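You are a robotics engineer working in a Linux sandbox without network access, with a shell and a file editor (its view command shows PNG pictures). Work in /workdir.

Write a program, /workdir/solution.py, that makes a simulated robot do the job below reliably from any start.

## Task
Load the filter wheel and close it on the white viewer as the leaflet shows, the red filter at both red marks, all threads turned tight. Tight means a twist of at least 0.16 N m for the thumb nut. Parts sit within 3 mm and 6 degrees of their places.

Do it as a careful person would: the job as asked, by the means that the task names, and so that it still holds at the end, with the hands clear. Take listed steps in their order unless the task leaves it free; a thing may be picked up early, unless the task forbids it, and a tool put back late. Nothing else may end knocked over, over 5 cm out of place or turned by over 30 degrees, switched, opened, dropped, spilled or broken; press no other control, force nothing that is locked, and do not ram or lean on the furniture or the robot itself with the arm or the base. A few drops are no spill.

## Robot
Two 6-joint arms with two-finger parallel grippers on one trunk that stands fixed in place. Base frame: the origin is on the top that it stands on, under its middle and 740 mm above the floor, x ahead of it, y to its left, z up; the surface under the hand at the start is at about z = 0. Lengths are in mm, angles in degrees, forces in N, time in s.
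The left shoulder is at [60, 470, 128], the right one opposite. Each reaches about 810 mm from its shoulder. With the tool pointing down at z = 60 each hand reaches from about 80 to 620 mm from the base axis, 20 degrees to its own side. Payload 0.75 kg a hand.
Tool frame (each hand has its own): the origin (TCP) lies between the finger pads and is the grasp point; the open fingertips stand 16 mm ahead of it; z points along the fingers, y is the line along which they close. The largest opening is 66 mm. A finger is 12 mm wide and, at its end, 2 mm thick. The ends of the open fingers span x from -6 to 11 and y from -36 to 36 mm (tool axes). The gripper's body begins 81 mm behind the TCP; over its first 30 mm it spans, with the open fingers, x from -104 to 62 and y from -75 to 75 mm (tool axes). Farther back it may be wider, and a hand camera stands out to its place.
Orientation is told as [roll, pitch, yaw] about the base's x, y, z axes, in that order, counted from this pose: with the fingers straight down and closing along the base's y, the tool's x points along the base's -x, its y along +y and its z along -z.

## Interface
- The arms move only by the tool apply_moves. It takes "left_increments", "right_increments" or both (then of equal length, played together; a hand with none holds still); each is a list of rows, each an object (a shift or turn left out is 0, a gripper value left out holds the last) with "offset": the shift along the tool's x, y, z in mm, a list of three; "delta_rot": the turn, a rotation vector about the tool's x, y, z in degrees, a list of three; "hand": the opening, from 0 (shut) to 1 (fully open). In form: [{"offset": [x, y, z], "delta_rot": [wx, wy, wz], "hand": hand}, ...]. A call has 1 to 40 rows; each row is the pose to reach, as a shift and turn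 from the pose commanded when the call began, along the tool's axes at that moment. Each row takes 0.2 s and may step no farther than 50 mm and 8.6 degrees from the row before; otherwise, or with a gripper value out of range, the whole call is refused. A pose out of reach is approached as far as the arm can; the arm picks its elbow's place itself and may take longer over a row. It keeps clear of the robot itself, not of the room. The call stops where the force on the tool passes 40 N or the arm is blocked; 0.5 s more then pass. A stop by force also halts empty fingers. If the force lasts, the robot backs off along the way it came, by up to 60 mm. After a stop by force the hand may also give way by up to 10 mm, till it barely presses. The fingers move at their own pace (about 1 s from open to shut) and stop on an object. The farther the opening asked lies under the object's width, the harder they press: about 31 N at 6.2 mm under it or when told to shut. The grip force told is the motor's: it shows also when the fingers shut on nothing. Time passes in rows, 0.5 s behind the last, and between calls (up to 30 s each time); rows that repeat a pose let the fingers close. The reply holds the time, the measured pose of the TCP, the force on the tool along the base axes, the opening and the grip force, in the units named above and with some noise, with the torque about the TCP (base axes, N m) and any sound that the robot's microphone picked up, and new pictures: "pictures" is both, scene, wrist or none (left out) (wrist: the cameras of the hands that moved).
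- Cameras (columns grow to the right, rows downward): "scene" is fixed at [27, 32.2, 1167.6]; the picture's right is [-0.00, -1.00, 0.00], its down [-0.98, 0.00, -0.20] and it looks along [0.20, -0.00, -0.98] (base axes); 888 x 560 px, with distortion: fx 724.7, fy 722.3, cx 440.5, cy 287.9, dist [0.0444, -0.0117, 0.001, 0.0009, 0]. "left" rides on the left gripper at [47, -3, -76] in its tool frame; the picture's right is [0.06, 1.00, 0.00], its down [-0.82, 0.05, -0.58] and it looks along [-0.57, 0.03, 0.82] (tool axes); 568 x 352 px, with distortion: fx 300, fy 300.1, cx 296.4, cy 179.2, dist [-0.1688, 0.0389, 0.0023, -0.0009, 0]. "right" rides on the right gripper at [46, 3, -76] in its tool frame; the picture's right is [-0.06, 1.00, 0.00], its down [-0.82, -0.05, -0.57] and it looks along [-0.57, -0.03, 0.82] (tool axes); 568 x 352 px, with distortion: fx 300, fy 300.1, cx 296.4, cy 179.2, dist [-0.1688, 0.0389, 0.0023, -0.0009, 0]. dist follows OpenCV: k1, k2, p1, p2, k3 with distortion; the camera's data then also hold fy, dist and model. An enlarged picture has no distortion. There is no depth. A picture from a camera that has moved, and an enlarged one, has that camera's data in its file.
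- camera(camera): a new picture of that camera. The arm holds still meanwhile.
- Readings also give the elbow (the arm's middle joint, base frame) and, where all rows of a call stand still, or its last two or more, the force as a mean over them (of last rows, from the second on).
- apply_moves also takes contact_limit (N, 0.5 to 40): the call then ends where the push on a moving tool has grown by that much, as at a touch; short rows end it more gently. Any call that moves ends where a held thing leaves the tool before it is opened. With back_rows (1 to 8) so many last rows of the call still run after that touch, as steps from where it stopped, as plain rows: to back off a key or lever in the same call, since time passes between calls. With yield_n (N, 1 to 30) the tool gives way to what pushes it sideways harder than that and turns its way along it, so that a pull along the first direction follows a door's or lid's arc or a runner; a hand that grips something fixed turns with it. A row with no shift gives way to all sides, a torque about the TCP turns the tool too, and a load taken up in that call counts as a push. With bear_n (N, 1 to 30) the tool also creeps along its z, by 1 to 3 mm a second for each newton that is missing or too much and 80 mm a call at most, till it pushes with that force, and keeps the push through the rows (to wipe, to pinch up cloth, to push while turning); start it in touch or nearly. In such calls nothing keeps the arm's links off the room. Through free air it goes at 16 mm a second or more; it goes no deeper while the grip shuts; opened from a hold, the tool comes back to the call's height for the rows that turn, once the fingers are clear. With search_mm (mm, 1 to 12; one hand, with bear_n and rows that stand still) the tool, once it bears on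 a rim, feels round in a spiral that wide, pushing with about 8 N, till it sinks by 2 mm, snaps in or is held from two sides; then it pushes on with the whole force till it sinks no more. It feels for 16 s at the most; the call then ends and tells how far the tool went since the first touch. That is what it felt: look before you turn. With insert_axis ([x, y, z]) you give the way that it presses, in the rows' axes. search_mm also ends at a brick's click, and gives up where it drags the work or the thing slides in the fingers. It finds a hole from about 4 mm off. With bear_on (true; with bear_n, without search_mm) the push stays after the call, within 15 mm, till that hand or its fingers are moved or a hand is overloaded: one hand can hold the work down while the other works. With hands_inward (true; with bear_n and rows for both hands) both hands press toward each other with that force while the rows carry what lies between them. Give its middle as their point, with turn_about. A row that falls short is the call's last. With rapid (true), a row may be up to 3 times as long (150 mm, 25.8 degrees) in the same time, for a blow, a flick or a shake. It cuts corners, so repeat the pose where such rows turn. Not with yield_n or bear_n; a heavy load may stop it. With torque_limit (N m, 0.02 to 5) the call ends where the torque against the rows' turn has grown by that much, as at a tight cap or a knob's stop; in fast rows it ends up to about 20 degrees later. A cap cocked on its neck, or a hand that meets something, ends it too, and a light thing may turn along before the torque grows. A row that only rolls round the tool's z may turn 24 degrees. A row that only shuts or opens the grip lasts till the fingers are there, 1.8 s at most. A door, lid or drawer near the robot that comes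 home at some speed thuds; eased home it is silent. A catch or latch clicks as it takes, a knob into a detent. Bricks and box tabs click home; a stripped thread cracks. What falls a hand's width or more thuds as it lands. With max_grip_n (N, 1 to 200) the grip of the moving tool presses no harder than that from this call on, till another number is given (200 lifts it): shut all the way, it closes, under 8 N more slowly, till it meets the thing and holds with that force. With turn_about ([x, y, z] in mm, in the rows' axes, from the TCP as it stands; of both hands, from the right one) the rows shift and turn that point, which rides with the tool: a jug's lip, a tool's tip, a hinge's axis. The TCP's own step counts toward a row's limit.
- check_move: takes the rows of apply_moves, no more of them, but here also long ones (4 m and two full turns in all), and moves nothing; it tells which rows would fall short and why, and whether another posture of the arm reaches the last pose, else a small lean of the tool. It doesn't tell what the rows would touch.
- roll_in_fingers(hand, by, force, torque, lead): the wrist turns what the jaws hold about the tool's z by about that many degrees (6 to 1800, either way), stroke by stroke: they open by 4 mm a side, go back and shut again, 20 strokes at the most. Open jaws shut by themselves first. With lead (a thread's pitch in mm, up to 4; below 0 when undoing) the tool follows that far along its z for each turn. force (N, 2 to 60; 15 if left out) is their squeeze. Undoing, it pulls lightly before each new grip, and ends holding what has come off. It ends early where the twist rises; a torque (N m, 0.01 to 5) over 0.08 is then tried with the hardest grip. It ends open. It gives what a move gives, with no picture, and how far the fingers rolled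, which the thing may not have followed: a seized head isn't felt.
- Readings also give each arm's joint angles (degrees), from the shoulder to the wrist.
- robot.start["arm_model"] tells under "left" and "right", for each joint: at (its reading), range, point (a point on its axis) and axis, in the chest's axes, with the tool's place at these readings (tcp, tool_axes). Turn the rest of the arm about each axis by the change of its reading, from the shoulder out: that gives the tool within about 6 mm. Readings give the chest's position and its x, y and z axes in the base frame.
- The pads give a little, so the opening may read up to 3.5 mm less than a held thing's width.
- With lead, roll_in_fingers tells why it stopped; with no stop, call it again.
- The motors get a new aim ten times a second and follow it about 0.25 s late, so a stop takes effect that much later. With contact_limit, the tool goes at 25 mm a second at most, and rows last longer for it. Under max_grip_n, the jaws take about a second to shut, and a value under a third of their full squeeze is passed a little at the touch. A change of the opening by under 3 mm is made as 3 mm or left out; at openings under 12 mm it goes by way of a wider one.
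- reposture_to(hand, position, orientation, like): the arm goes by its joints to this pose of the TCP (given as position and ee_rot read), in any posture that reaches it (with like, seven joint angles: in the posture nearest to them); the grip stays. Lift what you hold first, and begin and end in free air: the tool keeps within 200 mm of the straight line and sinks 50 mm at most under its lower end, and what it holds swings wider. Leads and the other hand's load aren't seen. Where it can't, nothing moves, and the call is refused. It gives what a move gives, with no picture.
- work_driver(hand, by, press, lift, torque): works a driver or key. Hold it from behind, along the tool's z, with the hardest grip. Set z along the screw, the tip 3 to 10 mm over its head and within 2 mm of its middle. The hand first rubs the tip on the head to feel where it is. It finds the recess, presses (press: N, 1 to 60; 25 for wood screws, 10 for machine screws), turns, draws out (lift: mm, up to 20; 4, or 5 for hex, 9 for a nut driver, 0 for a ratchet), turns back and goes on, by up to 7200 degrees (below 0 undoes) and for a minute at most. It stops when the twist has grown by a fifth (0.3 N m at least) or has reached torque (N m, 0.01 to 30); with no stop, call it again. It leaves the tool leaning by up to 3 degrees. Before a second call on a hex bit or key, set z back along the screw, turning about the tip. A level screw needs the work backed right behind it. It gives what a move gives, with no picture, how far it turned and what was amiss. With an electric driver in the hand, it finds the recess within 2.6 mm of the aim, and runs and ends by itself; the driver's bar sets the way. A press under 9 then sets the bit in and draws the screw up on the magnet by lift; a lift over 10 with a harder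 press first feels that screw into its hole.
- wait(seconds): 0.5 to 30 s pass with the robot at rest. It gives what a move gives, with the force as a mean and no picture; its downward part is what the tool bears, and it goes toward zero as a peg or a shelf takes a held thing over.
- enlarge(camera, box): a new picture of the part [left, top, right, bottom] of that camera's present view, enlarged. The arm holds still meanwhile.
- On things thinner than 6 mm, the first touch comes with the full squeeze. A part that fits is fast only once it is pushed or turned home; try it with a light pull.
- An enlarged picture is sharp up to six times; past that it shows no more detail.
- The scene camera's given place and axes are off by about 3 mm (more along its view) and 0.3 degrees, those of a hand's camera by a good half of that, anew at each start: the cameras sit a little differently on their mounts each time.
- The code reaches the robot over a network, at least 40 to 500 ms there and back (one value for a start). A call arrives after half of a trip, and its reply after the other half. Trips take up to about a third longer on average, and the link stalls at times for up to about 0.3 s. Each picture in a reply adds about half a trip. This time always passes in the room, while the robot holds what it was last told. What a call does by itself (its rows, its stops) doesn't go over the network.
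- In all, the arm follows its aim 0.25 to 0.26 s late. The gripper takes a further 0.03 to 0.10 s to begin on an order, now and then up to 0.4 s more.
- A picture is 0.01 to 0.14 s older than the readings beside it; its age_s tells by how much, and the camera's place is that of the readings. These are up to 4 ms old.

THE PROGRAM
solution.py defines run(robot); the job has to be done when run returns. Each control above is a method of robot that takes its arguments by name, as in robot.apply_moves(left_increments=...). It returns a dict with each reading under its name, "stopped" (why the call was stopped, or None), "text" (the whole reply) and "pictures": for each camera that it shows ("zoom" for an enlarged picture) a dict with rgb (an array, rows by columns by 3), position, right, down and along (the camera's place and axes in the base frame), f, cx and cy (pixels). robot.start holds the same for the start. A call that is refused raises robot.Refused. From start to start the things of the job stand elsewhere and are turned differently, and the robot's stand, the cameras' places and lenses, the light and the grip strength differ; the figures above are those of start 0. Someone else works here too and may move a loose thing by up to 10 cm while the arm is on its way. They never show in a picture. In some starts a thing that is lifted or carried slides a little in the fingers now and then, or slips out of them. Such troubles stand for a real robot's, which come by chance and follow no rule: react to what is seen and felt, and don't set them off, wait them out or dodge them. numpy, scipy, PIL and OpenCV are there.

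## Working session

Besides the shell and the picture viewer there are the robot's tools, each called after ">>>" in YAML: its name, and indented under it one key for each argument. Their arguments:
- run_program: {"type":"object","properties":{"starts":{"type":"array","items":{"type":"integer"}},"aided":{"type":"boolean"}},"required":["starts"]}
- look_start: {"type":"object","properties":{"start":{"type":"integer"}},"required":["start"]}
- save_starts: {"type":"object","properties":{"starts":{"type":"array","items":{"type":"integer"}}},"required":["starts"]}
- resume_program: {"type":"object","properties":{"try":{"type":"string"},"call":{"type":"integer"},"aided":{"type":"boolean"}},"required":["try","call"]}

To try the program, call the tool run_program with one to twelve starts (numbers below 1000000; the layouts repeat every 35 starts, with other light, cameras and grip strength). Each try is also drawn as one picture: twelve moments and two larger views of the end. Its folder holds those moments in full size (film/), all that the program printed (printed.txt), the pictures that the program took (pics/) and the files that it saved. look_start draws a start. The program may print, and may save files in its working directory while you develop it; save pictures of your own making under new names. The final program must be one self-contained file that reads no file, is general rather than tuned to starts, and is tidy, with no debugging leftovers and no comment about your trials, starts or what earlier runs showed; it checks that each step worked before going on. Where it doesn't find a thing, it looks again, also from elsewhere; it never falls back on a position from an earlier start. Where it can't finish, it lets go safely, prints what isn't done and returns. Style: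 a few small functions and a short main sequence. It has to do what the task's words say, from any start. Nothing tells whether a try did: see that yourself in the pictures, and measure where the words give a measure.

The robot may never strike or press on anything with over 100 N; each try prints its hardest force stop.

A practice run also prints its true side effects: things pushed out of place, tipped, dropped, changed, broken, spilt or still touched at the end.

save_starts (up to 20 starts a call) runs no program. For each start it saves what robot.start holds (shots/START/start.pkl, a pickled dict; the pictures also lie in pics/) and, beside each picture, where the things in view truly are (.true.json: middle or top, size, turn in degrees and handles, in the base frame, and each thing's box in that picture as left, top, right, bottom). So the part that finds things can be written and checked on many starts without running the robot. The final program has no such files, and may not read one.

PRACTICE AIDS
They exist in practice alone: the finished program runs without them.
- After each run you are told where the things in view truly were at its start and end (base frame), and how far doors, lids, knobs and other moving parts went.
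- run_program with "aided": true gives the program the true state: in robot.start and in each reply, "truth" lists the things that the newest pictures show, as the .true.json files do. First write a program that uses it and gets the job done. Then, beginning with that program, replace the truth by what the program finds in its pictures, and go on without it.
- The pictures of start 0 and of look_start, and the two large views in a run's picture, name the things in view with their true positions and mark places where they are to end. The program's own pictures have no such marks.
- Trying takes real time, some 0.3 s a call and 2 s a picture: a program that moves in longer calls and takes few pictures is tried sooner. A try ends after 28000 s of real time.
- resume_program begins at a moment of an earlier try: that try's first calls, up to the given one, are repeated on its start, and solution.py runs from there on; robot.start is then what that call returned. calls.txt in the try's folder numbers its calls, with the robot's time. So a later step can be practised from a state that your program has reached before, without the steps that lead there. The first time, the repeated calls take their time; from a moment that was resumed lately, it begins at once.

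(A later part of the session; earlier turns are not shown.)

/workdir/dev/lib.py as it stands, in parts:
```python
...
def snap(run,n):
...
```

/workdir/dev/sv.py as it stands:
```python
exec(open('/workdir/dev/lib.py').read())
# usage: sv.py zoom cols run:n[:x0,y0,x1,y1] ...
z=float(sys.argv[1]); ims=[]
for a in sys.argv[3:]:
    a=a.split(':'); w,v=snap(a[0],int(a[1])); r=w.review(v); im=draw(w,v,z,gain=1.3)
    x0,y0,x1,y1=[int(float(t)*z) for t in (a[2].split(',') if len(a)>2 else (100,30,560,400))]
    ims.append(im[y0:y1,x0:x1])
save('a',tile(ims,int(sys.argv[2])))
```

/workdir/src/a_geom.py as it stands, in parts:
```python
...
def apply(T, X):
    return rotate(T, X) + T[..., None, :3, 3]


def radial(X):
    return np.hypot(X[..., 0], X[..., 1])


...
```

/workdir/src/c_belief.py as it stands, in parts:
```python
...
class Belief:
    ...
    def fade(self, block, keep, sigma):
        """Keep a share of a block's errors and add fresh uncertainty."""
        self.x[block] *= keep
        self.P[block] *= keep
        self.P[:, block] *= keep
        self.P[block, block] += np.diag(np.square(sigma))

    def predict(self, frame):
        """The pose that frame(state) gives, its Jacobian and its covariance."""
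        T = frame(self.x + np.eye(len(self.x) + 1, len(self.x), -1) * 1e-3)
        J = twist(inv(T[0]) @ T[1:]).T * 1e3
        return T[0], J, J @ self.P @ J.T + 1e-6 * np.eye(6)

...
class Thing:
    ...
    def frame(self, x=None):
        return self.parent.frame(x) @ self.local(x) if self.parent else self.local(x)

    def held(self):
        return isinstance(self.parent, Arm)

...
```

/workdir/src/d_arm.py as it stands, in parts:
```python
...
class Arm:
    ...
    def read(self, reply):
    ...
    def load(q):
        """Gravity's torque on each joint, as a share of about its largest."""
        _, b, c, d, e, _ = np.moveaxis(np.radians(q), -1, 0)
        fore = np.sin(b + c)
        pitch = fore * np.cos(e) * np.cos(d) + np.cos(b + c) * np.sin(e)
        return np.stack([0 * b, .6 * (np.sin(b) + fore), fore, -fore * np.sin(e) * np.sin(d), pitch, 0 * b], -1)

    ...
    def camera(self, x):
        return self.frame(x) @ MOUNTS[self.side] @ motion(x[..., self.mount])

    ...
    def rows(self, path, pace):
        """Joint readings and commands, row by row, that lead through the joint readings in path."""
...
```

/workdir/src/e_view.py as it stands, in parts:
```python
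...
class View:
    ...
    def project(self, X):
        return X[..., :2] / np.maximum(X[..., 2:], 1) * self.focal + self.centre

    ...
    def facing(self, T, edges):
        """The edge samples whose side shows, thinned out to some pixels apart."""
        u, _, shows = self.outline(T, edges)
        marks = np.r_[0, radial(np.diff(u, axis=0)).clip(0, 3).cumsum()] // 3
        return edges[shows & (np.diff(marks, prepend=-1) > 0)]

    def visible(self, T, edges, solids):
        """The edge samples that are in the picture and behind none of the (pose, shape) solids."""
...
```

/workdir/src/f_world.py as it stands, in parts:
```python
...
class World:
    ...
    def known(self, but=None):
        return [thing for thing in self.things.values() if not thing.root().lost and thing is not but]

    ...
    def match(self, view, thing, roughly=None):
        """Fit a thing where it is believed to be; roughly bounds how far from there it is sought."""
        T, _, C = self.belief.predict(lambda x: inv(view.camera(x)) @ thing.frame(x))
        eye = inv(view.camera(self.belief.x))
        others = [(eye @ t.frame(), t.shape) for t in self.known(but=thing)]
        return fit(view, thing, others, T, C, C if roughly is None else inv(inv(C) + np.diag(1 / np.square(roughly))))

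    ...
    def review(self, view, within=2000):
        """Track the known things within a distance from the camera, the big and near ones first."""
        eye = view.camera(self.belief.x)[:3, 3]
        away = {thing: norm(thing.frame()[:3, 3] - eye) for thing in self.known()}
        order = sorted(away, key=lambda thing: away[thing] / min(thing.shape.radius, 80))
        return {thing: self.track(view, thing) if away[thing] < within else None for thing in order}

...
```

View /workdir/tmp/a.png

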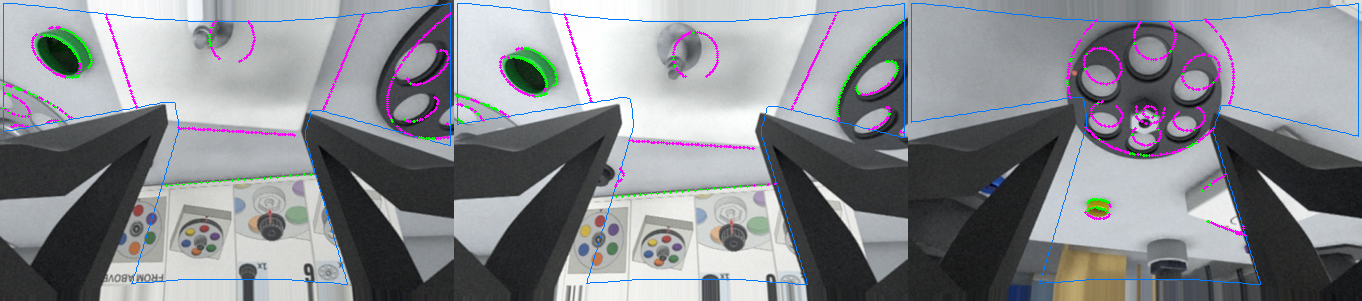

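```bash
cd /workdir && python3 dev/sv.py 0.7 3 020_start46:10:0,0,650,430 020_start46:19:0,0,650,430 020_start46:21:0,0,650,430
```

```text
(no output)
```

View /workdir/tmp/a.png

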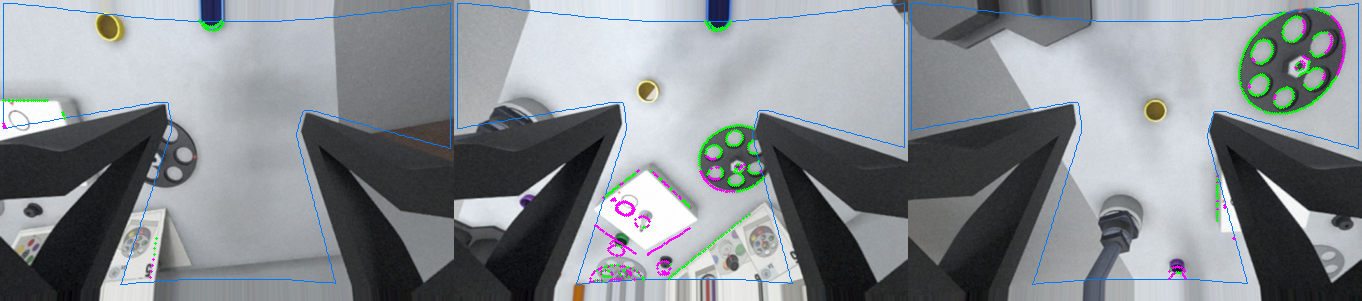

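```bash
cd /workdir && cat > dev/an13.py <<'E'
exec(open('/workdir/dev/lib.py').read())
import os,random,copy
random.seed(1); rng=np.random.default_rng(0)
files=[f for f in glob.glob('runs/0[12][09]_*/v*.pkl') if 'start46' not in f and ('019' in f or '020' in f) and '010' not in f.split('/')[1]]
random.shuffle(files); rows=[]; t0=time.time()
for f in files:
    if time.time()-t0>420: break
    run,n=f.split('/')[1],int(f[-7:-4]); w,v=snap(run,n)
    arm=[a for a in w.arms if v.camera==a.camera]
    if not arm: continue
    arm=arm[0]
    if arm.frame()[2,3]<110: continue
    seen=w.review(v,2000)
    if not any(seen[t] for t in seen if not t.held()): continue
    x0=w.belief.x.copy(); eye=inv(v.camera(x0)); truth={t:eye@t.frame() for t in w.known()}
    for blk,s in ((arm.offsets,[1.5]*6),(arm.flex,[.01,.7,.7,.5,.5,.01])):
        w.belief.fade(blk,0,s); w.belief.x[blk]=x0[blk]+rng.normal(size=6)*s
    for t in w.known():
        if t.held(): continue
        r=w.match(v,t)
        if r is None: continue
        T,_,C=w.belief.predict(lambda x: inv(v.camera(x))@t.frame(x))
        E=v.visible(truth[t],t.edges,[(truth[t],t.shape)])
        X=E[:,:3] if len(E)>5 else t.edges[:,:3]
        err=radial(v.project(apply(truth[t],X))-v.project(apply(r.pose,X))).mean()
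        rows.append((t.name,t.parent is not None,r.share,r.whole,r.score,r.surprise,err,bool(seen[t]),len(v.facing(r.pose,t.edges))*r.whole))
pickle.dump(rows,open('tmp/an13.pkl','wb')); print(len(rows))
E
python3 dev/an13.py
```

```text
1900
```

```bash
cd /workdir && for s in 36 40 42 43 45; do echo == $s; grep -B4 "lower False" runs/020_start$s/log.txt | grep misfit | awk '{$2="";print}' | cut -c1-90; done
```

```text
== 36
104  misfit wheel [ 0.4 41.9] [-0.3 -0.3 33.1 5.5 -3.4 0.5]
105  misfit wheel [ 0.3 41.9] [-0.3 0. 33.1 5.7 -3.2 0.9]
122  misfit wheel [ 1.2 35.4] [ 0.8 0.9 33.6 0.9 -0.9 -0.3]
124  misfit wheel [ 1.3 35.5] [ 0.8 1.1 33.7 0.9 -1. -0.2]
134  misfit wheel [ 1.6 35. ] [ 0.6 -1.5 34.6 -0.2 -0.2 0.4]
150  misfit wheel [ 2. 35.8] [-0.4 -2. 35.2 -0.4 0.1 0.1]
162  misfit wheel [ 0.7 34.8] [ 0.3 -0.7 33.1 -1.2 0.2 -0.1]
163  misfit wheel [ 0.7 34.8] [ 0.2 -0.6 33.1 -1.3 0.1 -0.3]
226  misfit wheel [ 1.3 42. ] [-0.2 -1.3 33.4 5.2 3.7 0.2]
227  misfit wheel [ 1.4 42. ] [-0.1 -1.4 33.2 5.4 3.6 0.4]
== 40
455  misfit orange [0.7 7.2] [-0.1 -0.7 7. -0.3 0.6 0.3]
456  misfit orange [1.7 4.9] [-1.5 -0.7 4.6 -0.4 0.8 0.4]
464  misfit orange [2.1 5.4] [-1.9 -0.8 5. -0.2 1.3 -0.1]
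470  misfit orange [1.7 4.7] [-1.7 -0.2 4. -0.1 1.9 -0.3]
552  misfit nut [1.3 3.5] [-1.3 0.3 3.1 0.7 0.8 -0.1]
554  misfit nut [1.4 2.2] [-1.3 0.5 1.8 0.9 0.8 -0.1]
== 42
222  misfit purple [2.1 9.5] [-1.7 1.2 9.4 0. 0.3 -0.1]
229  misfit purple [0.7 6.7] [ 0.4 -0.6 6.4 -0.4 -0.8 0.3]
230  misfit purple [0.1 4.1] [-0. -0.1 3.8 -0.1 -0.8 0.3]
327  misfit orange [1.7 5.7] [-0.3 -1.7 5.4 -0.8 -0.2 0.3]
350  misfit orange [1.3 6.3] [ 0.4 -1.3 6. 0.7 0.3 0.1]
351  misfit orange [1.7 6.1] [ 0.8 -1.5 5.9 0.6 0.3 0.2]
364  misfit orange [2.5 6.9] [ 0.2 -2.5 6.6 0.9 0.2 0.1]
378  misfit orange [2.6 7.2] [ 0.3 -2.5 7.1 -0.2 -0. -0.2]
398  misfit orange [0.7 7.8] [ 0.7 -0.2 7.7 0.2 0.2 -0.4]
400  misfit orange [0.8 7.7] [ 0.7 -0.3 7.6 0.3 0.2 -0.4]
== 43
160  misfit yellow [3. 5.8] [-0.9 -2.9 5.6 0.5 -0.4 0. ]
384  misfit nut [1.4 2.8] [ 0. 1.4 2.2 1.2 1.2 -0.4]
385  misfit nut [2.4 2.8] [-0.5 2.3 2.2 1.3 1.3 -0.4]
388  misfit nut [2.2 2.2] [ 0.1 2.2 1.9 0.8 0.5 -0.6]
398  misfit nut [1.5 2. ] [-1. 1.1 1.8 0.6 0.5 -0.1]
399  misfit nut [3.5 2.1] [-2.3 2.6 1.8 0.7 0.4 0.1]
404  misfit nut [1.3 1.8] [ 0.1 1.3 1.7 0.4 0.3 -0.3]
405  misfit nut [1.9 2.2] [-0.7 1.8 1.9 0.6 0.4 0. ]
413  misfit nut [1.8 2. ] [-0.2 1.8 1.8 0.5 0.1 -0.1]
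423  misfit nut [2. 2.1] [-1.2 1.6 1.8 0.7 0.3 -0.4]
429  misfit nut [2.8 2.3] [-1.8 2.2 2.1 0.5 0.3 0.2]
436  misfit nut [0.4 2. ] [-0.1 0.4 1.9 0.2 0.3 0.2]
437  misfit nut [1.9 2. ] [-1.2 1.4 1.9 0.4 0.4 0.4]
== 45
230  misfit purple [1.3 7. ] [ 1.3 -0.1 6.8 0.3 -0.2 0.2]
232  misfit purple [2. 4.7] [ 2. -0.2 4.6 -0.4 0.4 0.3]
239  misfit purple [2.5 7.9] [ 1.5 2. 7.9 -0.1 0.1 0.1]
244  misfit purple [1.9 6.7] [ 1.9 -0.1 6.2 -1.2 0.2 -0. ]
252  misfit purple [1.8 5.8] [ 1.8 -0.2 5.4 -1. 0.5 0.1]
262  misfit purple [1. 8.3] [ 0.7 0.7 8.1 -0.6 0.2 0.4]
263  misfit purple [2.1 8.6] [ 1.3 1.6 8.4 -0.3 0.2 0.4]
388  misfit orange [1.5 9.2] [ 1.5 -0.1 9. 0. 0.3 0.1]
```

```bash
cd /workdir && python3 - <<'E'
import pickle,numpy as np
R=pickle.load(open('tmp/an13.pkl','rb'))
import collections
A=np.array([r[2:] for r in R],float); N=np.array([r[0] for r in R])
sh,wh,sc,su,err,seen,cnt=A.T
acc=(sh>.55)&(su<40)
bad=acc&(err>2.5); good=acc&(err<=2.5)
print('accepted',acc.sum(),'bad',bad.sum(), collections.Counter(N[bad]))
for s,w_ in [(.55,0),(.7,0),(.8,0),(.7,.2),(.7,.3),(.7,.4),(.8,.2),(.8,.3),(.8,.4),(.75,.35),(.65,.45)]:
    m=(sh>s)&(wh>w_); print(s,w_,'bad',(bad&m).sum(),'good',(good&m).sum(),'of',good.sum(), dict(collections.Counter(map(str,N[bad&m]))), 'viewer good',(good&m&(N=='viewer')).sum(),(good&(N=='viewer')).sum())
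E
```

```text
accepted 1587 bad 411 Counter({np.str_('viewer'): 185, np.str_('wheel'): 62, np.str_('leaflet'): 62, np.str_('cover'): 60, np.str_('red'): 10, np.str_('yellow'): 9, np.str_('purple'): 7, np.str_('blue'): 6, np.str_('green'): 4, np.str_('orange'): 4, np.str_('nut'): 2})
0.55 0 bad 411 good 1176 of 1176 {'viewer': 185, 'wheel': 62, 'purple': 7, 'leaflet': 62, 'cover': 60, 'yellow': 9, 'green': 4, 'red': 10, 'orange': 4, 'blue': 6, 'nut': 2} viewer good 120 120
0.7 0 bad 313 good 1049 of 1176 {'viewer': 129, 'wheel': 41, 'purple': 6, 'leaflet': 59, 'cover': 54, 'green': 3, 'red': 9, 'orange': 2, 'nut': 1, 'yellow': 4, 'blue': 5} viewer good 104 120
0.8 0 bad 241 good 882 of 1176 {'purple': 4, 'leaflet': 56, 'cover': 43, 'viewer': 92, 'wheel': 27, 'green': 2, 'red': 8, 'orange': 2, 'yellow': 4, 'blue': 3} viewer good 75 120
0.7 0.2 bad 135 good 911 of 1176 {'purple': 6, 'leaflet': 37, 'cover': 31, 'viewer': 31, 'green': 2, 'red': 9, 'orange': 2, 'wheel': 8, 'nut': 1, 'yellow': 4, 'blue': 4} viewer good 68 120
0.7 0.3 bad 64 good 784 of 1176 {'purple': 5, 'cover': 24, 'green': 2, 'orange': 2, 'red': 6, 'wheel': 5, 'nut': 1, 'yellow': 4, 'viewer': 10, 'blue': 3, 'leaflet': 2} viewer good 47 120
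0.7 0.4 bad 34 good 652 of 1176 {'purple': 4, 'cover': 17, 'green': 2, 'orange': 2, 'red': 5, 'nut': 1, 'blue': 1, 'yellow': 2} viewer good 26 120
0.8 0.2 bad 111 good 774 of 1176 {'purple': 4, 'leaflet': 36, 'cover': 26, 'viewer': 22, 'green': 2, 'red': 8, 'orange': 2, 'wheel': 5, 'yellow': 4, 'blue': 2} viewer good 46 120
0.8 0.3 bad 49 good 670 of 1176 {'purple': 3, 'cover': 20, 'green': 2, 'orange': 2, 'red': 5, 'yellow': 4, 'viewer': 7, 'wheel': 3, 'leaflet': 2, 'blue': 1} viewer good 33 120
0.8 0.4 bad 28 good 566 of 1176 {'purple': 3, 'cover': 15, 'green': 2, 'orange': 2, 'red': 4, 'yellow': 2} viewer good 22 120
0.75 0.35 bad 44 good 661 of 1176 {'purple': 3, 'cover': 23, 'green': 2, 'orange': 2, 'red': 5, 'yellow': 3, 'blue': 3, 'wheel': 1, 'viewer': 2} viewer good 29 120
0.65 0.45 bad 34 good 661 of 1176 {'purple': 3, 'cover': 16, 'yellow': 4, 'green': 2, 'orange': 2, 'nut': 2, 'blue': 1, 'red': 4} viewer good 22 120
```

```bash
cd /workdir && awk '/> install orange/{f=1} f' runs/020_start42/log.txt | awk '/> line_up/{f=1} f' | head -48 | cut -c1-180
```

```text
319 c221    > line_up right orange
319 c222     v91 whe 0.81/2 [ 0.4 -0.4  0.5  0.1 -0.2  0.1] | vie 0.36/1 [ 0.  -0.1 -0.1 -0.  -0.1  0.1] | vie 0.66/15 [-15.5  -0.    0.1  -0.    0.1  -1.2] | blu 0.06/1 | blu 0.05
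321 c223     mv r [-1.26, 2.59, -5.08, -0.06, 1.8, -0.22] miss [-0.04, -0.31, 0.43, 0.04, -0.35, -0.04] F [-6.1, -8.6, -2.5]
321 c224     v92 whe 0.16/0 [ 0.2  0.5  0.  -0.   0.  -0. ] | whe 0.09/1 [ 0.4  1.6  0.1 -0.1  0.1 -3.4] | vie 0.63/25 [-2.  -1.5  0.9  0.3  0.3  0.9] | vie 0.79/2 [-5.3  0.1  0.1 
323 c225     mv r [-0.43, 0.0, 0.0, 0.15, -1.25, -0.59] miss [0.07, 0.26, -0.31, 0.09, -0.02, 0.07] F [-4.8, -7.4, -0.1]
324 c226     mv r [-0.07, 0.0, 0.0, -0.08, 0.31, -0.09] miss [-0.04, 0.1, 0.02, 0.01, -0.4, 0.02] F [1.9, 2.4, 1.1]
325 c227     mv r [0.04, 0.0, 0.0, -0.01, 0.38, -0.02] miss [-0.08, -0.1, -0.03, -0.04, 0.41, -0.05] F [-7.0, -8.4, -1.0]
325 c228     v93 whe 0.17/0 [ 0.1  0.5  0.  -0.   0.   0. ] | whe 0.20/0 [ 0.1  0.7  0.  -0.   0.   1.4] | vie 0.82/4 [-0.8 -0.3  0.3  0.1  0.2  0.1] | blu 0.00/0 | blu 0.00/0 | or
326 c229     mv r [0.03, 0.0, 0.0, 0.07, -0.58, -0.06] miss [-0.0, 0.18, -0.32, -0.13, 0.23, -0.21] F [-2.9, -4.8, 0.0]
326 c229    < [-0.4 -0.5  0.1 -0.4  0.   0.2] gap 9.3
326 c229    > lower right orange
327 c230     mv r [0.0, 1.47, 0.0, 0.0, 0.0, 0.0] miss [0.04, -0.71, 0.37, 0.06, -0.85, 0.09] F [-1.9, -0.7, 3.4]
327 c231     v94 whe 0.16/0 [-0.3 -0.7  0.1 -0.1 -0.   0. ] | whe 0.14/0 [-0.6  0.4  0.1  0.  -0.   1. ] | vie 0.92/2 [ 0.9 -1.2 -0.9 -0.1 -0.1 -0.1] | blu 0.00/0 | blu 0.00/0 | or
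327 c231     misfit orange [1.7 5.7] [-0.3 -1.7  5.4 -0.8 -0.2  0.3]
327 c231    < lower False
329 c232    mv r [-0.0, -0.23, -1.41, 0.09, 1.63, -0.21] miss [-0.01, -0.06, 1.43, 0.03, -1.07, 0.16] F [1.0, 1.0, -2.9]
329 c232    > line_up right orange
329 c233     v95 whe 0.18/0 [-0.5  0.2 -0.4 -0.  -0.   0. ] | whe 0.17/0 [-0.3  0.  -0.3  0.1  0.   0.8] | vie 0.88/0 [ 0.  -0.1 -0.1 -0.  -0.   0. ] | blu 0.00/0 | blu 0.00/0 | or
331 c234     mv r [0.11, 0.64, -2.32, 0.03, 2.22, 0.15] miss [-0.04, -0.42, -0.66, 0.04, 0.53, -0.06] F [-5.6, -9.7, -1.1]
331 c235     v96 whe 0.12/3 [-1.   0.7 -1.3  0.1  0.1  0. ] | whe 0.15/3 [-1.1  0.7 -1.4  0.1  0.1  1.2] | vie 0.81/30 [-2.   0.7  0.6  0.5  0.6  0.4] | vie 0.90/1 [-4.3  0.   0.  
333 c236     mv r [-0.35, 1.36, -1.1, 0.18, 0.27, -0.54] miss [0.23, 0.32, -0.48, -0.04, 0.35, 0.24] F [-7.1, -9.3, -1.6]
334 c237     mv r [-0.23, 0.0, 0.0, 0.04, -0.2, -0.18] miss [-0.16, 0.13, -0.34, 0.07, 0.09, -0.16] F [-3.3, -3.7, 1.1]
335 c238     mv r [0.16, 0.0, 0.0, -0.06, 0.21, 0.13] miss [-0.1, -0.02, 0.07, -0.23, -0.39, 0.01] F [-0.8, -0.4, 0.2]
335 c239     v97 whe 0.17/2 [ 0.9  3.7  0.5 -0.2  0.1  0.2] | whe 0.18/1 [-0.2  3.   0.1 -0.2 -0.   3.9] | vie 0.92/0 [ 0.1  0.  -0.1 -0.  -0.  -0. ] | blu 0.00/0 | blu 0.00/0 | or
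336 c240     mv r [0.13, 0.0, 0.0, 0.16, 0.34, 0.05] miss [0.08, 0.05, 0.08, -0.0, -0.01, 0.21] F [0.5, 1.5, 0.7]
337 c241     mv r [-0.08, 0.0, 0.0, -0.0, -0.06, -0.21] miss [0.14, 0.03, 0.07, 0.29, -0.1, -0.39] F [3.7, 5.5, 0.8]
338 c242     mv r [-0.14, 0.0, 0.0, -0.29, 0.04, 0.4] miss [-0.04, 0.02, -0.03, -0.13, 0.48, 0.16] F [-6.3, -7.2, -0.7]
339 c243     mv r [0.04, 0.0, 0.0, 0.13, -0.46, -0.17] miss [-0.04, -0.11, -0.02, -0.12, 0.08, -0.06] F [-6.4, -9.2, -0.2]
339 c244     v98 whe 0.16/1 [-0.3  2.9 -0.1 -0.  -0.  -0. ] | whe 0.19/1 [-0.5  3.2 -0.2 -0.1 -0.   3.9] | vie 0.92/5 [ 0.6 -1.7 -0.6 -0.1 -0.2 -0. ] | blu 0.00/0 | blu 0.00/0 | or
341 c245     mv r [0.15, 0.0, 0.0, 0.16, -0.36, 0.19] miss [-0.16, 0.17, -0.58, 0.3, 0.31, -0.21] F [-6.3, -10.2, -1.1]
342 c246     mv r [0.16, 0.0, 0.0, -0.28, 0.2, 0.17] miss [0.15, -0.12, 0.27, -0.11, -0.15, 0.27] F [-5.2, -7.9, -1.0]
343 c247     mv r [-0.15, 0.0, 0.0, 0.1, -0.09, -0.25] miss [0.08, -0.02, -0.02, 0.03, 0.01, 0.03] F [-6.3, -8.3, -1.2]
344 c248     mv r [-0.08, 0.0, 0.0, -0.03, 0.02, -0.04] miss [-0.12, 0.09, -0.12, -0.0, 0.04, -0.14] F [-5.1, -5.9, -0.4]
344 c249     v99 whe 0.15/2 [-0.8  0.5 -1.1  0.1  0.1  0. ] | whe 0.14/2 [-0.7  0.5 -1.1  0.1  0.1  1.8] | vie 0.89/1 [-0.3  0.   0.3  0.   0.1  0. ] | blu 0.00/0 | blu 0.00/0 | or
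345 c250     mv r [0.09, 0.0, 0.0, 0.02, 0.03, 0.1] miss [-0.08, 0.05, -0.08, -0.03, 0.1, 0.01] F [0.7, 0.7, 1.2]
346 c251     mv r [0.08, 0.0, 0.0, 0.03, -0.03, -0.01] miss [0.02, -0.03, 0.33, 0.07, -0.52, 0.07] F [2.7, 4.6, 0.4]
347 c252     mv r [-0.02, 0.0, 0.0, -0.08, 0.24, -0.05] miss [0.03, 0.02, 0.27, -0.03, -0.38, -0.07] F [2.2, 4.1, 1.0]
347 c252    < [ 0.5 -0.4  0.2  0.3  0.2  0.1] gap 5.7
347 c252    > lower right orange
348 c253     mv r [0.0, 1.14, 0.0, 0.0, 0.0, 0.0] miss [-0.01, -0.65, -0.11, 0.02, 0.57, -0.04] F [-5.5, -6.7, 1.7]
348 c254     v100 whe 0.16/2 [-1.6  0.3 -0.6  0.3  0.  -0.2] | whe 0.19/2 [-1.4 -0.  -0.9  0.2  0.1 -1.5] | vie 0.86/3 [ 1.1  0.1 -1.1 -0.  -0.2 -0. ] | blu 0.00/0 | blu 0.00/0 | o
348 c254     misfit orange [0.8 6.7] [-0.8  0.   6.4  0.7  0.4  0.1]
350 c255     mv r [0.0, 0.63, 0.0, 0.0, 0.0, 0.0] miss [-0.0, -0.57, -0.08, 0.0, 0.03, -0.0] F [-1.7, -2.9, 3.4]
350 c256     v101 whe 0.13/0 [-0.1 -0.4 -0.2  0.1  0.  -0. ] | whe 0.14/0 [-0.1  0.  -0.1  0.   0.   1. ] | vie 0.91/2 [ 0.5  1.6  0.3  0.1 -0.  -0.1] | blu 0.00/0 | blu 0.00/0 | o
350 c256     misfit orange [1.3 6.3] [ 0.4 -1.3  6.   0.7  0.3  0.1]
351 c257     mv r [0.0, 0.9, 0.0, 0.0, 0.0, 0.0] miss [0.02, -0.95, 0.14, -0.04, -0.18, 0.03] F [1.5, 3.2, 6.6]
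351 c258     v102 whe 0.17/6 [-2.6 -0.8  0.1  0.  -0.2 -0.3] | whe 0.17/3 [-1.7  0.4  0.2 -0.3 -0.3  1.8] | vie 0.91/0 [ 0.1  0.2  0.1 -0.   0.  -0. ] | blu 0.00/0 | blu 0.00/0 | o
351 c258     misfit orange [1.7 6.1] [ 0.8 -1.5  5.9  0.6  0.3  0.2]
```

```bash
cd /workdir && awk '/> install wheel/{f=1} f' runs/020_start36/log.txt | grep -v " mv " | awk '/> install blue/{exit} 1' | grep -E " v[0-9]+ |misfit|< \[|sight|TROUBLE" | sed -E 's/ +/ /g; s/\| (cov|lea|red|yel|blu|gre|pur|ora|nut)[^|]*//g' | cut -c1-170 | awk 'NR<26 || NR>58'
```

```text
57 c25 > sight left viewer
67 c28 v22 vie 0.96/4 [ 3. 3.7 -2.1 0.2 -0.2 -0.1]
67 c28 < sight True
67 c28 > sight left wheel
73 c30 v23 whe 0.97/5 [-3.6 2.4 0.9 -0.1 0.3 -0.5]
73 c30 < sight True
75 c32 v24 whe 0.97/2 [ 1.4 -0.6 0. -0.1 -0.2 -0. ]
77 c34 v25 whe 0.95/0 [ 0.2 0.6 -0.1 -0. -0.1 -0. ]
80 c37 v26 whe 0.86/0 [-0.3 0.2 -0.3 -0. -0.1 -0. ]
89 c40 v27 whe 0.93/0 [ 0. 0.1 -0. -0. 0. -0. ] | vie 1.00/1 [-0.3 -1.2 0.5 -0.1 -0.1 0.1]
91 c42 v28 whe 0.94/0 [ 0. 0. -0. -0. -0. 0.] | vie 0.82/0 [-0. 0.2 -0.1 -0.1 -0.1 -0. ]
94 c46 v29 whe 0.94/0 [ 0. 0. 0. -0. 0. -0.] | vie 0.94/1 [-0.1 0.2 -0. -0.1 0. 0.1]
98 c51 v30 whe 0.94/0 [ 0. 0. 0. -0. -0. 0.] | vie 0.86/0 [ 0.1 -0.1 0. 0. -0. 0.1]
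99 c52 < [-0.1 -0.7 0.3 0.3 0. -0.3] gap 5.9
102 c56 v31 whe 0.41/21 [ 0.6 0.9 -0.4 3.5 -2.1 0.2] | whe 0.98/3 [ 1.2 2.1 0.1 6.5 -3.7 -0. ] | vie 0.97/0 [-0.2 0. -0.2 0. 0.1 0.1]
102 c56 misfit wheel [ 0.6 41.6] [-0.2 -0.6 32.9 5.5 -3.3 0.5]
104 c58 v32 whe 0.98/0 [ 0. 0. -0. 0. -0. -0.] | vie 1.00/0 [ 0.2 -0.2 -0.1 0. 0. 0. ]
104 c58 misfit wheel [ 0.4 41.9] [-0.3 -0.3 33.1 5.5 -3.4 0.5]
105 c60 v33 whe 0.98/0 [ 0. 0. -0. 0. -0. 0.] | vie 1.00/0 [ 0. -0.1 -0.2 0. 0. 0. ]
105 c60 misfit wheel [ 0.3 41.9] [-0.3 0. 33.1 5.7 -3.2 0.9]
107 c62 v34 whe 0.95/0 [-0. -0. 0. 0. -0. 0.] | vie 1.00/1 [ 0.1 0.3 -0.3 -0. -0.3 -0.1]
108 c64 v35 whe 0.98/0 [ 0. 0. -0. -0. 0. -0.] | vie 0.98/1 [ 0.3 -0. 0.4 -0.2 -0.1 0.1]
112 c68 v36 whe 0.99/0 [-0. -0. -0. 0. 0. -0.] | vie 0.96/1 [-0.1 -0.3 0.2 -0.1 -0. -0. ]
116 c73 v37 whe 0.98/0 [-0. 0. 0. -0. -0. 0.] | vie 0.98/0 [-0.2 -0.2 0.1 -0. -0. -0. ]
118 c75 < [ 0.2 0.7 -0.3 0.6 -0.1 -0.2] gap 5.3
184 c146 v59 whe 0.62/0 [-0. -0. -0. -0. -0. 0.] | whe 0.62/0 [ 0. 0. -0. -0. -0. 0.]
186 c148 < [ 0.7 0.1 -0.3 -0.2 -0.4 -0.1] gap 5.2
187 c150 v60 whe 0.94/0 [ 0.1 0.1 -0. -0.1 0. -0.1]
187 c150 misfit wheel [0.6 1.2] [ 0.1 0.5 0.9 -0.1 -0.2 -0. ]
192 c154 v61 whe 1.00/1 [-1.4 1.6 -1.4 0.3 0.1 -0. ]
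192 c154 misfit wheel [ 0.4 -0.3] [-0.3 0.2 -0.3 0. 0. 0.1]
192 c154 > sight left viewer
197 c156 v62 vie 0.99/0 [-0.5 0.1 0.1 -0.1 0. -0.1] 
197 c156 < sight True
197 c156 > sight left wheel
201 c158 v63 whe 0.97/1 [-0.8 -0.6 0.2 0.1 -0. 0.1]
201 c158 < sight True
204 c160 v64 whe 0.98/0 [-0.6 0.4 0. 0.1 -0. 0.1]
207 c164 v65 whe 0.95/1 [-0.2 -0.2 -0.3 -0. 0.1 -0.1]
210 c167 v66 whe 0.95/0 [-0.2 -0.1 -0.4 -0.3 -0.1 0. ]
216 c170 v67 whe 0.92/0 [-0. -0. -0. 0. -0. 0.] | vie 0.97/1 [ 0.1 -0.8 0.6 -0.1 0.2 0.1]
218 c172 v68 whe 0.92/0 [-0. 0. 0. -0. -0. 0.] | vie 0.97/1 [-0.1 0.1 -0.2 -0.1 0.2 0.1]
221 c176 v69 whe 0.92/0 [ 0. -0. 0. -0. -0. 0.] | vie 0.96/0 [-0.1 -0. 0.1 -0.1 0.2 0. ]
221 c176 < [-0.3 -0.5 0.3 -0. -0.1 0.2] gap 4.6
224 c180 v70 whe 0.34/8 [-0.5 0.6 -0.5 1.6 1.3 -0.3] | whe 0.95/3 [-1.3 2.4 -0.2 6.7 3.8 0.3] | vie 1.00/0 [-0.4 0. -0. 0. -0.1 -0.1]
224 c180 misfit wheel [ 1.4 42. ] [-0.4 -1.3 33.5 5.1 3.6 0.2]
226 c182 v71 whe 0.97/0 [-0. 0. -0. 0. 0. -0.] | vie 0.97/0 [-0.1 0.2 0.1 0. -0.1 -0.1]
226 c182 misfit wheel [ 1.3 42. ] [-0.2 -1.3 33.4 5.2 3.7 0.2]
227 c184 v72 whe 0.97/0 [ 0. 0. -0. 0. 0. -0.] | vie 1.00/0 [ 0. 0.1 0.1 0. -0. -0. ]
227 c184 misfit wheel [ 1.4 42. ] [-0.1 -1.4 33.2 5.4 3.6 0.4]
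229 c186 v73 whe 0.95/0 [-0. -0. 0. -0. 0. 0.] | vie 0.99/2 [ 0.6 -0.8 -0.3 -0.1 -0. 0.2]
230 c188 v74 whe 0.93/0 [-0. -0. -0. 0. 0. 0.] | vie 0.80/3 [-0.1 -0.9 0. -0. 0.2 -0.1] | vie 0.89/0 [ 0. -1.6 0.1 0.2 0. 0.8]
233 c192 v75 whe 0.95/0 [ 0. 0. 0. -0. -0. -0.] | vie 0.89/5 [ 0.2 0.6 0.5 -0.1 0.1 0.1]
235 c193 < [-0.3 -0.5 0.2 0.2 -0.2 -0.3] gap 7.8
241 c200 v76 whe 0.91/0 [ 0. 0. -0. 0. -0. -0.] | vie 0.95/0 [-0.2 0. 0.4 0.1 -0. 0.1]
241 c200 misfit wheel [0.7 1.7] [-0.7 0.2 0.6 -0.8 -0.1 0.1]
246 c204 v77 whe 0.91/2 [-0.8 -0.5 1.3 0.1 -0.1 0. ] | vie 0.95/4 [-0.7 -1. 0.1 0.1 -0.2 -0.1]
246 c204 misfit wheel [0.7 1. ] [ 0. 0.7 0.8 0.1 -0.1 0.1]
```

```bash
cd /workdir && awk '/> install purple/{f=1} f' runs/020_start45/log.txt | awk '/> carry/{f=1} /> recover/{exit} f' | sed -E 's/ +/ /g; s/\| (cov|lea|red|yel|blu|gre|ora|nut)[^|]*//g' | cut -c1-200 | head -52; grep -A1 "clasp right purple" runs/020_start45/log.txt | grep width
```

```text
216 c149 > carry purple wheel
216 c149 > sight right wheel
219 c150 mv r [2.74, 51.23, -68.16, -2.09, 17.46, 6.62] miss [-0.05, 0.32, -0.59, -0.02, 0.32, -0.32] F [-4.2, -7.4, -2.3]
219 c151 v64 whe 0.99/1 [-0.4 0.9 -0.6 0. 0. 0.3] | vie 0.90/1 [ 0.1 0. -0.2 0.1 -0.1 -0.1] | pur 0.95/0 [-0. -0.1 0.1 -0.1 0. -0. ] 
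219 c151 < sight True
221 c152 mv r [-0.36, 15.07, -17.71, 0.33, 2.49, -0.45] miss [-0.08, 0.32, -0.51, 0.17, 0.61, -0.09] F [4.7, 7.7, 0.1]
221 c152 > line_up right purple
221 c153 v65 whe 0.90/2 [-0.1 0.1 0.9 0. -0.1 0.1] | vie 0.71/1 [ 0.1 0.1 0.1 0. -0.2 0. ] | vie 0.91/13 [ 1.7 -13.8 0.1 -0.1 -0.1 -1.4] | pur 0.70/0 [ 0. 0.1 -0.1 0. 0. 0. ] | pur 0.71/0 [ 0.1 0.2 -0
222 c154 mv r [0.08, 0.0, 0.0, -0.18, -0.37, 0.07] miss [-0.09, 0.06, 0.16, 0.04, -0.14, -0.03] F [5.9, 9.3, 0.8]
222 c155 v66 whe 0.88/1 [ 0.1 -0.3 -0. -0. -0. 0.1] | vie 0.68/1 [ 0.1 0. 0.1 -0. -0.2 0. ] | vie 0.92/12 [ 1.6 -13.6 0.1 -0.1 -0. -1.4] | pur 0.82/0 [ 0. 0.1 -0.1 0. -0. -0. ] 
224 c156 mv r [-0.88, 2.89, -6.04, -0.15, 2.96, 0.34] miss [0.03, -0.64, 0.91, -0.08, -0.78, 0.13] F [-7.2, -10.1, -2.1]
224 c157 mv r [-0.03, 0.0, 0.0, 0.07, -0.25, -0.1] miss [-0.03, 0.63, -1.21, -0.08, 0.54, 0.03] F [-6.8, -10.6, -1.3]
225 c158 mv r [0.03, 0.0, 0.0, 0.09, 0.46, -0.05] miss [-0.04, -0.04, 0.04, 0.43, -0.01, -0.21] F [-1.9, -3.1, 0.5]
225 c159 v67 whe 0.21/10 [ 1.7 -0.9 1. -0.1 -0.2 -0.4] | whe 0.17/6 [ 1.8 -0.1 0.6 0.1 -0.2 -3.6] | vie 0.80/33 [ 0.9 -2.6 1.3 -0.5 0.1 0.2] | vie 0.91/1 [-1.6 -4.4 0. -0. 0. 0.1] | pur 0.80/0 [ 0. 0.
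227 c160 mv r [-0.43, 0.0, 0.0, -0.23, -0.44, -0.37] miss [0.04, 0.13, -0.22, -0.07, -0.14, -0.0] F [2.4, 3.7, 1.7]
227 c161 mv r [-0.04, 0.0, 0.0, 0.08, 0.31, 0.0] miss [0.01, -0.01, 1.06, -0.07, -0.26, 0.0] F [-0.9, -2.8, -0.3]
228 c162 mv r [-0.01, 0.0, 0.0, 0.06, -0.62, 0.01] miss [0.01, 0.03, -0.04, -0.11, 0.13, -0.0] F [-5.2, -6.9, -2.3]
228 c162 < [ 0.1 -0.5 -0.1 -0.1 -0.1 0. ] gap 5.0
228 c162 > lower right purple
229 c163 mv r [0.0, 1.06, 0.0, 0.0, 0.0, 0.0] miss [0.05, -1.08, 0.63, -0.04, -0.81, 0.06] F [2.5, 1.4, 3.1]
229 c164 v68 whe 0.10/2 [ 0.2 0.8 -0.8 0.1 -0.1 -0. ] | whe 0.13/2 [ 0.6 1.2 -0.4 0.1 -0. 3.8] | vie 0.89/1 [ 0.5 0.7 -0.2 0. -0.1 -0. ] | pur 0.81/0 [-0. -0. 0. -0.1 0. -0. ] 
229 c164 misfit purple [1.1 7.5] [ 0.9 0.6 7.3 0.3 -0.4 0.1]
230 c165 mv r [0.0, 0.62, 0.0, 0.0, 0.0, 0.0] miss [-0.03, -0.69, 0.2, 0.01, -0.13, -0.03] F [0.0, -1.3, 1.3]
230 c166 v69 whe 0.15/2 [ 1.2 0.8 -0.3 0. 0. 0. ] | whe 0.11/2 [-0.5 1. -0.5 0.1 -0. 2.8] | vie 0.92/0 [ 0.5 0.2 0.1 -0. -0.1 0. ] | pur 0.82/0 [-0. 0. 0. 0. 0. 0.] 
230 c166 misfit purple [1.3 7. ] [ 1.3 -0.1 6.8 0.3 -0.2 0.2]
232 c167 mv r [0.0, 0.88, 0.0, 0.0, 0.0, 0.0] miss [-0.0, -0.67, 0.03, -0.0, -0.24, 0.0] F [2.3, 4.0, 3.7]
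232 c168 v70 whe 0.12/3 [ 1.9 -1.2 -1.5 0.1 -0.1 0.1] | whe 0.14/4 [ 1.3 -0.3 1.7 0.2 0. -2.6] | vie 0.97/1 [ 0.5 0.6 -0.1 0. -0.1 -0. ] | pur 0.85/1 [-0. 0. -0.1 -0.8 0.6 0. ] 
232 c168 misfit purple [2. 4.7] [ 2. -0.2 4.6 -0.4 0.4 0.3]
232 c168 < lower False
233 c169 mv r [0.0, -0.01, -1.98, 0.02, 1.99, -0.05] miss [-0.0, -0.27, 0.84, -0.11, -0.46, 0.07] F [2.8, 3.3, -0.1]
233 c169 > line_up right purple
233 c170 v71 whe 0.17/9 [ 1.9 0.2 1.1 0.3 0. -0.3] | whe 0.18/8 [ 0.8 0.9 2. 0.3 0.1 -0.8] | vie 0.84/9 [ 0.2 -1. 0.4 -0.2 0.2 0.2] | pur 0.92/0 [ 0. -0.1 0. -0.2 -0. 0. ] 
235 c171 mv r [0.16, 0.0, 0.0, -0.02, -0.57, 0.35] miss [-0.12, 0.0, -0.46, 0.06, 0.21, -0.16] F [3.7, 4.4, 0.9]
235 c172 v72 whe 0.20/7 [-0.1 1.1 2.3 0.2 0.1 -0.3] | whe 0.24/9 [ 0.6 0.9 2.1 0.3 0.1 -1.3] | vie 0.84/10 [ 0.3 -1. 0.5 -0.2 0.1 0.1] | pur 0.88/0 [ 0. 0.1 -0. 0.1 -0.2 0. ] 
236 c173 mv r [0.01, 0.0, 0.0, 0.16, -0.02, -0.03] miss [0.14, 0.05, 0.15, -0.14, -0.39, 0.16] F [3.6, 3.8, 0.6]
237 c174 mv r [-0.14, 0.0, 0.0, 0.14, 0.26, -0.16] miss [0.1, -0.08, 0.05, 0.34, 0.43, 0.06] F [-5.3, -7.7, -2.0]
238 c175 mv r [-0.1, 0.0, 0.0, -0.34, -0.47, -0.06] miss [0.03, -0.11, 0.12, -0.07, -0.0, 0.04] F [-4.7, -6.6, -1.5]
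238 c176 v73 whe 0.25/9 [ 1.7 0.8 1. 0.4 0.1 -0.3] | whe 0.26/9 [ 1.2 0.9 1.5 0.5 0.1 -1. ] | vie 0.83/1 [-0.1 -0.3 0. -0.1 0. 0.1] | pur 0.87/0 [-0. -0. 0. -0.1 0. -0. ] 
238 c176 < [-0.4 -0.3 -0.1 -0.7 0.3 -0.1] gap 11.3
238 c176 > lower right purple
239 c177 mv r [0.0, 1.61, 0.0, 0.0, 0.0, 0.0] miss [-0.01, -0.64, -0.22, -0.04, -0.54, -0.08] F [0.8, 0.7, 1.9]
239 c178 v74 whe 0.29/14 [ 0.6 -0.4 3.6 0. -0. -0. ] | whe 0.22/8 [ 1.2 1.2 2.3 0.3 -0.1 -1.3] | vie 0.94/1 [ 0.2 0.7 -0.6 0.1 -0.1 -0. ] | pur 0.89/0 [-0.1 -0. 0. -0.1 0.1 0. ] 
239 c178 misfit purple [2.5 7.9] [ 1.5 2. 7.9 -0.1 0.1 0.1]
239 c178 < lower False
241 c179 mv r [0.0, 0.03, -1.42, 0.01, 1.39, -0.04] miss [-0.03, 0.08, 0.63, 0.02, -0.51, -0.01] F [-2.4, -3.3, -2.6]
241 c179 > line_up right purple
241 c180 v75 whe 0.15/11 [-0.3 2.5 2.7 0.2 0.5 -0.5] | whe 0.14/1 [ 0.7 -0.5 -0.8 0. -0. 4.2] | vie 0.82/1 [ 0. -0.1 0.3 0. 0.1 0. ] | pur 0.95/0 [-0. -0. 0. -0. -0. -0.] 
242 c181 mv r [0.11, 0.0, 0.0, -0.16, 0.33, 0.25] miss [-0.1, -0.02, -1.43, 0.15, 1.01, -0.26] F [-6.2, -8.5, -1.6]
242 c182 v76 whe 0.20/6 [ 0.5 0.1 1.2 -0. -0.1 -0.1] | whe 0.19/7 [-0.8 0.9 2.1 0. -0.1 -0.3] | vie 0.85/10 [ 0.4 -1.2 0.3 -0.3 0.1 0.2] | pur 0.82/0 [-0. -0. 0. 0. -0. -0.] 
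242 c182 < [ 0. -0.3 -0.1 -1.2 0.7 -0. ] gap 13.3
242 c182 > lower right purple
244 c183 mv r [0.0, 1.79, 0.0, 0.0, 0.0, 0.0] miss [0.06, -0.92, 0.55, -0.49, -0.67, 0.26] F [0.4, -0.1, 2.7]
213 c146    width 38.5 q [ 53.3   7.5 129.9   3.   22.   -2.8]
```

```bash
cd /workdir && for d in runs/020_start{36,40,41,43,44,45} runs/019_start{0,4}; do awk '/> install cover/{f=1} /> install nut/{exit} f' $d/log.txt | awk '/> carry/{f=1} f' | grep -E " v[0-9]+ " | sed -E 's/\[[^]]*\]//g; s/ +/ /g; s/\| (lea|red|yel|blu|gre|pur|ora|nut)[^|]*//g; s/^[0-9]+ c[0-9]+ v[0-9]+//; s/ \|//g; s/ 0\./ ./g' | sed -n '1,2p;$p' | paste -sd';' | cut -c1-220; done; echo; awk '/> install orange/{f=1} /> turn_to/{exit} f' runs/020_start40/log.txt | awk '/> carry/{f=1} f' | grep -v " mv " | sed -E 's/ +/ /g; s/\| (cov|lea|red|yel|blu|gre|pur|nut)[^|]*//g' | cut -c1-190 | head -22
```

```text
 cov .91/0 whe .87/0 vie 1.00/1 ; cov .90/0 whe .78/5 whe .79/5 vie .73/0 vie .65/0 ; cov .85/3 whe .80/2 vie .97/0 
 cov .91/0 whe .95/0 vie .60/1 vie .54/0 ; cov .91/0 whe .64/1 whe .62/1 vie .55/0 ; cov .85/1 whe .95/1 vie .96/2 
 cov .93/0 whe .94/1 vie .96/1 ; cov .91/0 whe .72/1 whe .70/1 vie .86/1 ; cov .86/2 whe .69/2 whe .80/2 vie .97/0 
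 cov .92/0 whe .89/1 vie .93/1 ; cov .93/0 whe .81/3 vie .92/1 ; cov .89/1 whe .88/1 vie .96/2 
 cov .92/0 whe .95/1 vie .74/1 vie .93/0 ; cov .91/0 whe .87/3 vie .74/1 vie .63/0 ; cov .77/1 cov .77/0 whe .69/0 whe .72/0 vie .92/10 
 cov .89/0 whe .84/1 vie .91/4 ; cov .90/0 whe .90/1 vie .62/1 vie .74/8 ; cov .91/1 whe .79/1 whe .77/1 vie .98/3 
 cov .90/59 cov .92/0 whe .85/0 vie .85/0 ; cov .89/0 whe .93/1 ; cov .88/1 whe .85/2 vie .86/1 
 cov .93/0 whe .86/1 vie .76/5 vie .76/1 ; cov .90/0 whe .86/1 vie .73/0 ; cov .87/1 whe .83/1 vie .90/3 

441 c313 > carry orange wheel
441 c313 > sight right wheel
446 c315 v117 whe 0.77/1 [ 0.6 -0. 0.6 0. -0. -0. ] | whe 0.77/1 [ 0.6 -0. 0.6 0. -0. -0.9] | vie 0.81/0 [ 0. -0.1 -0.1 -0.1 0.1 0. ] | ora 0.92/0 [-0.1 0.1 0.1 0.1 0. -0. ] 
446 c315 < sight True
448 c316 > line_up right orange
448 c317 v118 whe 0.86/3 [-0.3 0.1 -0. 0.2 -0.5 0.1] | vie 0.55/2 [ 0. -0.2 0.1 -0.1 0.1 0.2] | vie 0.79/0 [ 1.2 -0.3 0.1 -0.1 0. 0.2] | ora 0.78/0 [ 0. 0. -0. 0.2 0.1 -0. ] | ora 0.77/0 [ 0
449 c319 v119 whe 0.82/1 [-0.2 0.1 -0. -0.1 0.1 -0. ] | vie 0.79/1 [ 0.1 -0.1 -0.1 0. -0. 0.1] | vie 0.79/0 [ 0.2 -0.1 -0.1 -0. -0. 0.1] | ora 0.78/0 [ 0.1 -0. -0.1 0. -0.1 -0. ] | ora 0.77/
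452 c323 v120 whe 0.83/1 [-0.2 0.2 0.2 0. 0.2 -0. ] | vie 0.86/1 [ 0.1 -0. -0.1 -0. -0. 0. ] | ora 0.73/0 [-0.1 -0.1 0.1 -0.1 0.1 -0. ] | ora 0.72/0 [-0.1 -0.1 0.1 -0.2 0.1 -0. ] 
454 c325 < [ 0. -0.2 0.1 -0.2 1.1 0.2] gap 11.5
454 c325 > lower right orange
455 c327 v121 whe 0.99/3 [-0.8 -0.1 0.1 0.1 -0.4 -0. ] | vie 0.78/1 [ 0.1 -0.1 0. -0.1 -0. 0.2] | vie 0.80/0 [ 0.9 -0.2 0. -0. 0. 0.1] | ora 0.74/0 [-0. 0.1 0. 0. 0.1 -0. ] | ora 0.76/0 [-0.
455 c327 misfit orange [0.7 7.2] [-0.1 -0.7 7. -0.3 0.6 0.3]
456 c329 v122 whe 0.95/1 [-0.1 0.2 -0.1 0.2 -0.2 -0. ] | vie 0.84/1 [ 0.1 -0.2 -0. -0.2 -0. 0.1] | ora 0.72/0 [ 0.1 -0. -0. -0.1 -0.1 -0. ] | ora 0.73/0 [ 0.1 -0.1 -0. -0.4 -0.1 -0. ] 
456 c329 misfit orange [1.7 4.9] [-1.5 -0.7 4.6 -0.4 0.8 0.4]
456 c329 < lower False
458 c330 > line_up right orange
458 c331 v123 whe 0.87/1 [-0.2 -0. -0.1 0.1 -0.2 -0. ] | vie 0.71/2 [ 0.1 -0.2 0. -0.1 0.1 0.2] | vie 0.80/0 [ 0.7 -0.3 -0. -0. 0.1 0.2] | ora 0.84/0 [-0. 0.1 -0. 0.2 -0. 0. ] 
459 c333 v124 whe 0.80/4 [ 0.1 0.5 -0.1 0.3 -0. 0. ] | whe 0.82/5 [-0.1 0.5 -0.1 0.2 -0.3 -0.1] | vie 0.70/3 [ 0.3 0.1 -0. 0.2 -0. 0.2] | vie 0.72/0 [0.6 0.2 0. 0. 0. 0.2] | ora 0.80/0 [ 0.1
462 c337 v125 whe 0.81/2 [-0.2 -0.1 0.2 -0.1 0.1 -0. ] | vie 0.77/2 [ 0.1 -0.2 0.1 -0. 0.1 0.1] | vie 0.80/0 [ 0.3 -0.3 0.1 -0. 0.1 0.1] | ora 0.78/0 [ 0.1 -0. -0.1 -0.2 -0.1 -0. ] | ora 0.7
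464 c338 < [-0.5 -0.5 0. -0.1 0.8 -0.1] gap 12.2
464 c338 > lower right orange
464 c340 v126 whe 0.94/1 [-0.4 -0.3 0. 0.1 -0.2 -0. ] | vie 0.91/2 [ 0.2 -0.2 -0. -0.2 -0. 0.2] | ora 0.73/0 [-0.1 -0.1 0.2 -0.3 0.3 -0. ] | ora 0.71/0 [-0.4 -0.1 0.5 -0.3 0.6 -0. ] 
```

```bash
cd /workdir && awk '/> install orange/{f=1} /> turn_to/{exit} f' runs/020_start40/log.txt | grep -E "width|mv|misfit|lower|< \[" | sed -E 's/ +/ /g' | cut -c1-150 | awk '/width/{print} /< \[/{f=1} f{print} /< lower/{f=0}'; python3 dev/sv.py 1.6 2 020_start40:120:170,60,470,330 020_start40:122:170,60,470,330
```

```text
438 c310 width 38.4 q [ 3.9 8.8 125.2 1.3 40.4 7.9]
454 c325 < [ 0. -0.2 0.1 -0.2 1.1 0.2] gap 11.5
454 c325 > lower right orange
455 c326 mv r [0.0, 1.89, 0.0, 0.0, 0.0, 0.0] miss [0.0, -1.07, 0.29, -0.1, -0.32, 0.01] F [1.7, 1.3, 1.7]
455 c327 misfit orange [0.7 7.2] [-0.1 -0.7 7. -0.3 0.6 0.3]
456 c328 mv r [0.0, 0.72, 0.0, 0.0, 0.0, 0.0] miss [-0.03, -0.62, 0.28, 0.0, 0.02, -0.03] F [-3.8, -9.4, -0.8]
456 c329 misfit orange [1.7 4.9] [-1.5 -0.7 4.6 -0.4 0.8 0.4]
456 c329 < lower False
464 c338 < [-0.5 -0.5 0. -0.1 0.8 -0.1] gap 12.2
464 c338 > lower right orange
464 c339 mv r [0.0, 1.96, 0.0, 0.0, 0.0, 0.0] miss [-0.07, -0.68, -0.04, 0.22, 0.36, -0.1] F [1.4, 0.5, 2.3]
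464 c340 misfit orange [2.1 5.4] [-1.9 -0.8 5. -0.2 1.3 -0.1]
464 c340 < lower False
469 c345 < [ 0.3 0.2 0.1 0.1 1.2 -0. ] gap 10.7
469 c345 > lower right orange
470 c346 mv r [0.0, 1.8, 0.0, 0.0, 0.0, 0.0] miss [0.01, -0.57, -0.09, 0.01, 0.55, 0.03] F [-3.7, -9.7, -0.8]
470 c347 misfit orange [1.7 4.7] [-1.7 -0.2 4. -0.1 1.9 -0.3]
470 c347 < lower False
474 c352 < [ 0.1 -0.2 0. 0.1 0.4 -0.2] gap 7.9
474 c352 > lower right orange
475 c353 mv r [0.0, 1.53, 0.0, 0.0, 0.0, 0.0] miss [0.1, -0.49, 0.04, -0.31, 0.11, 0.16] F [-1.9, -4.7, 0.4]
475 c354 misfit orange [0.9 2.7] [-0.7 -0.5 2.4 -0.4 0.9 0.1]
475 c354 < lower True
```

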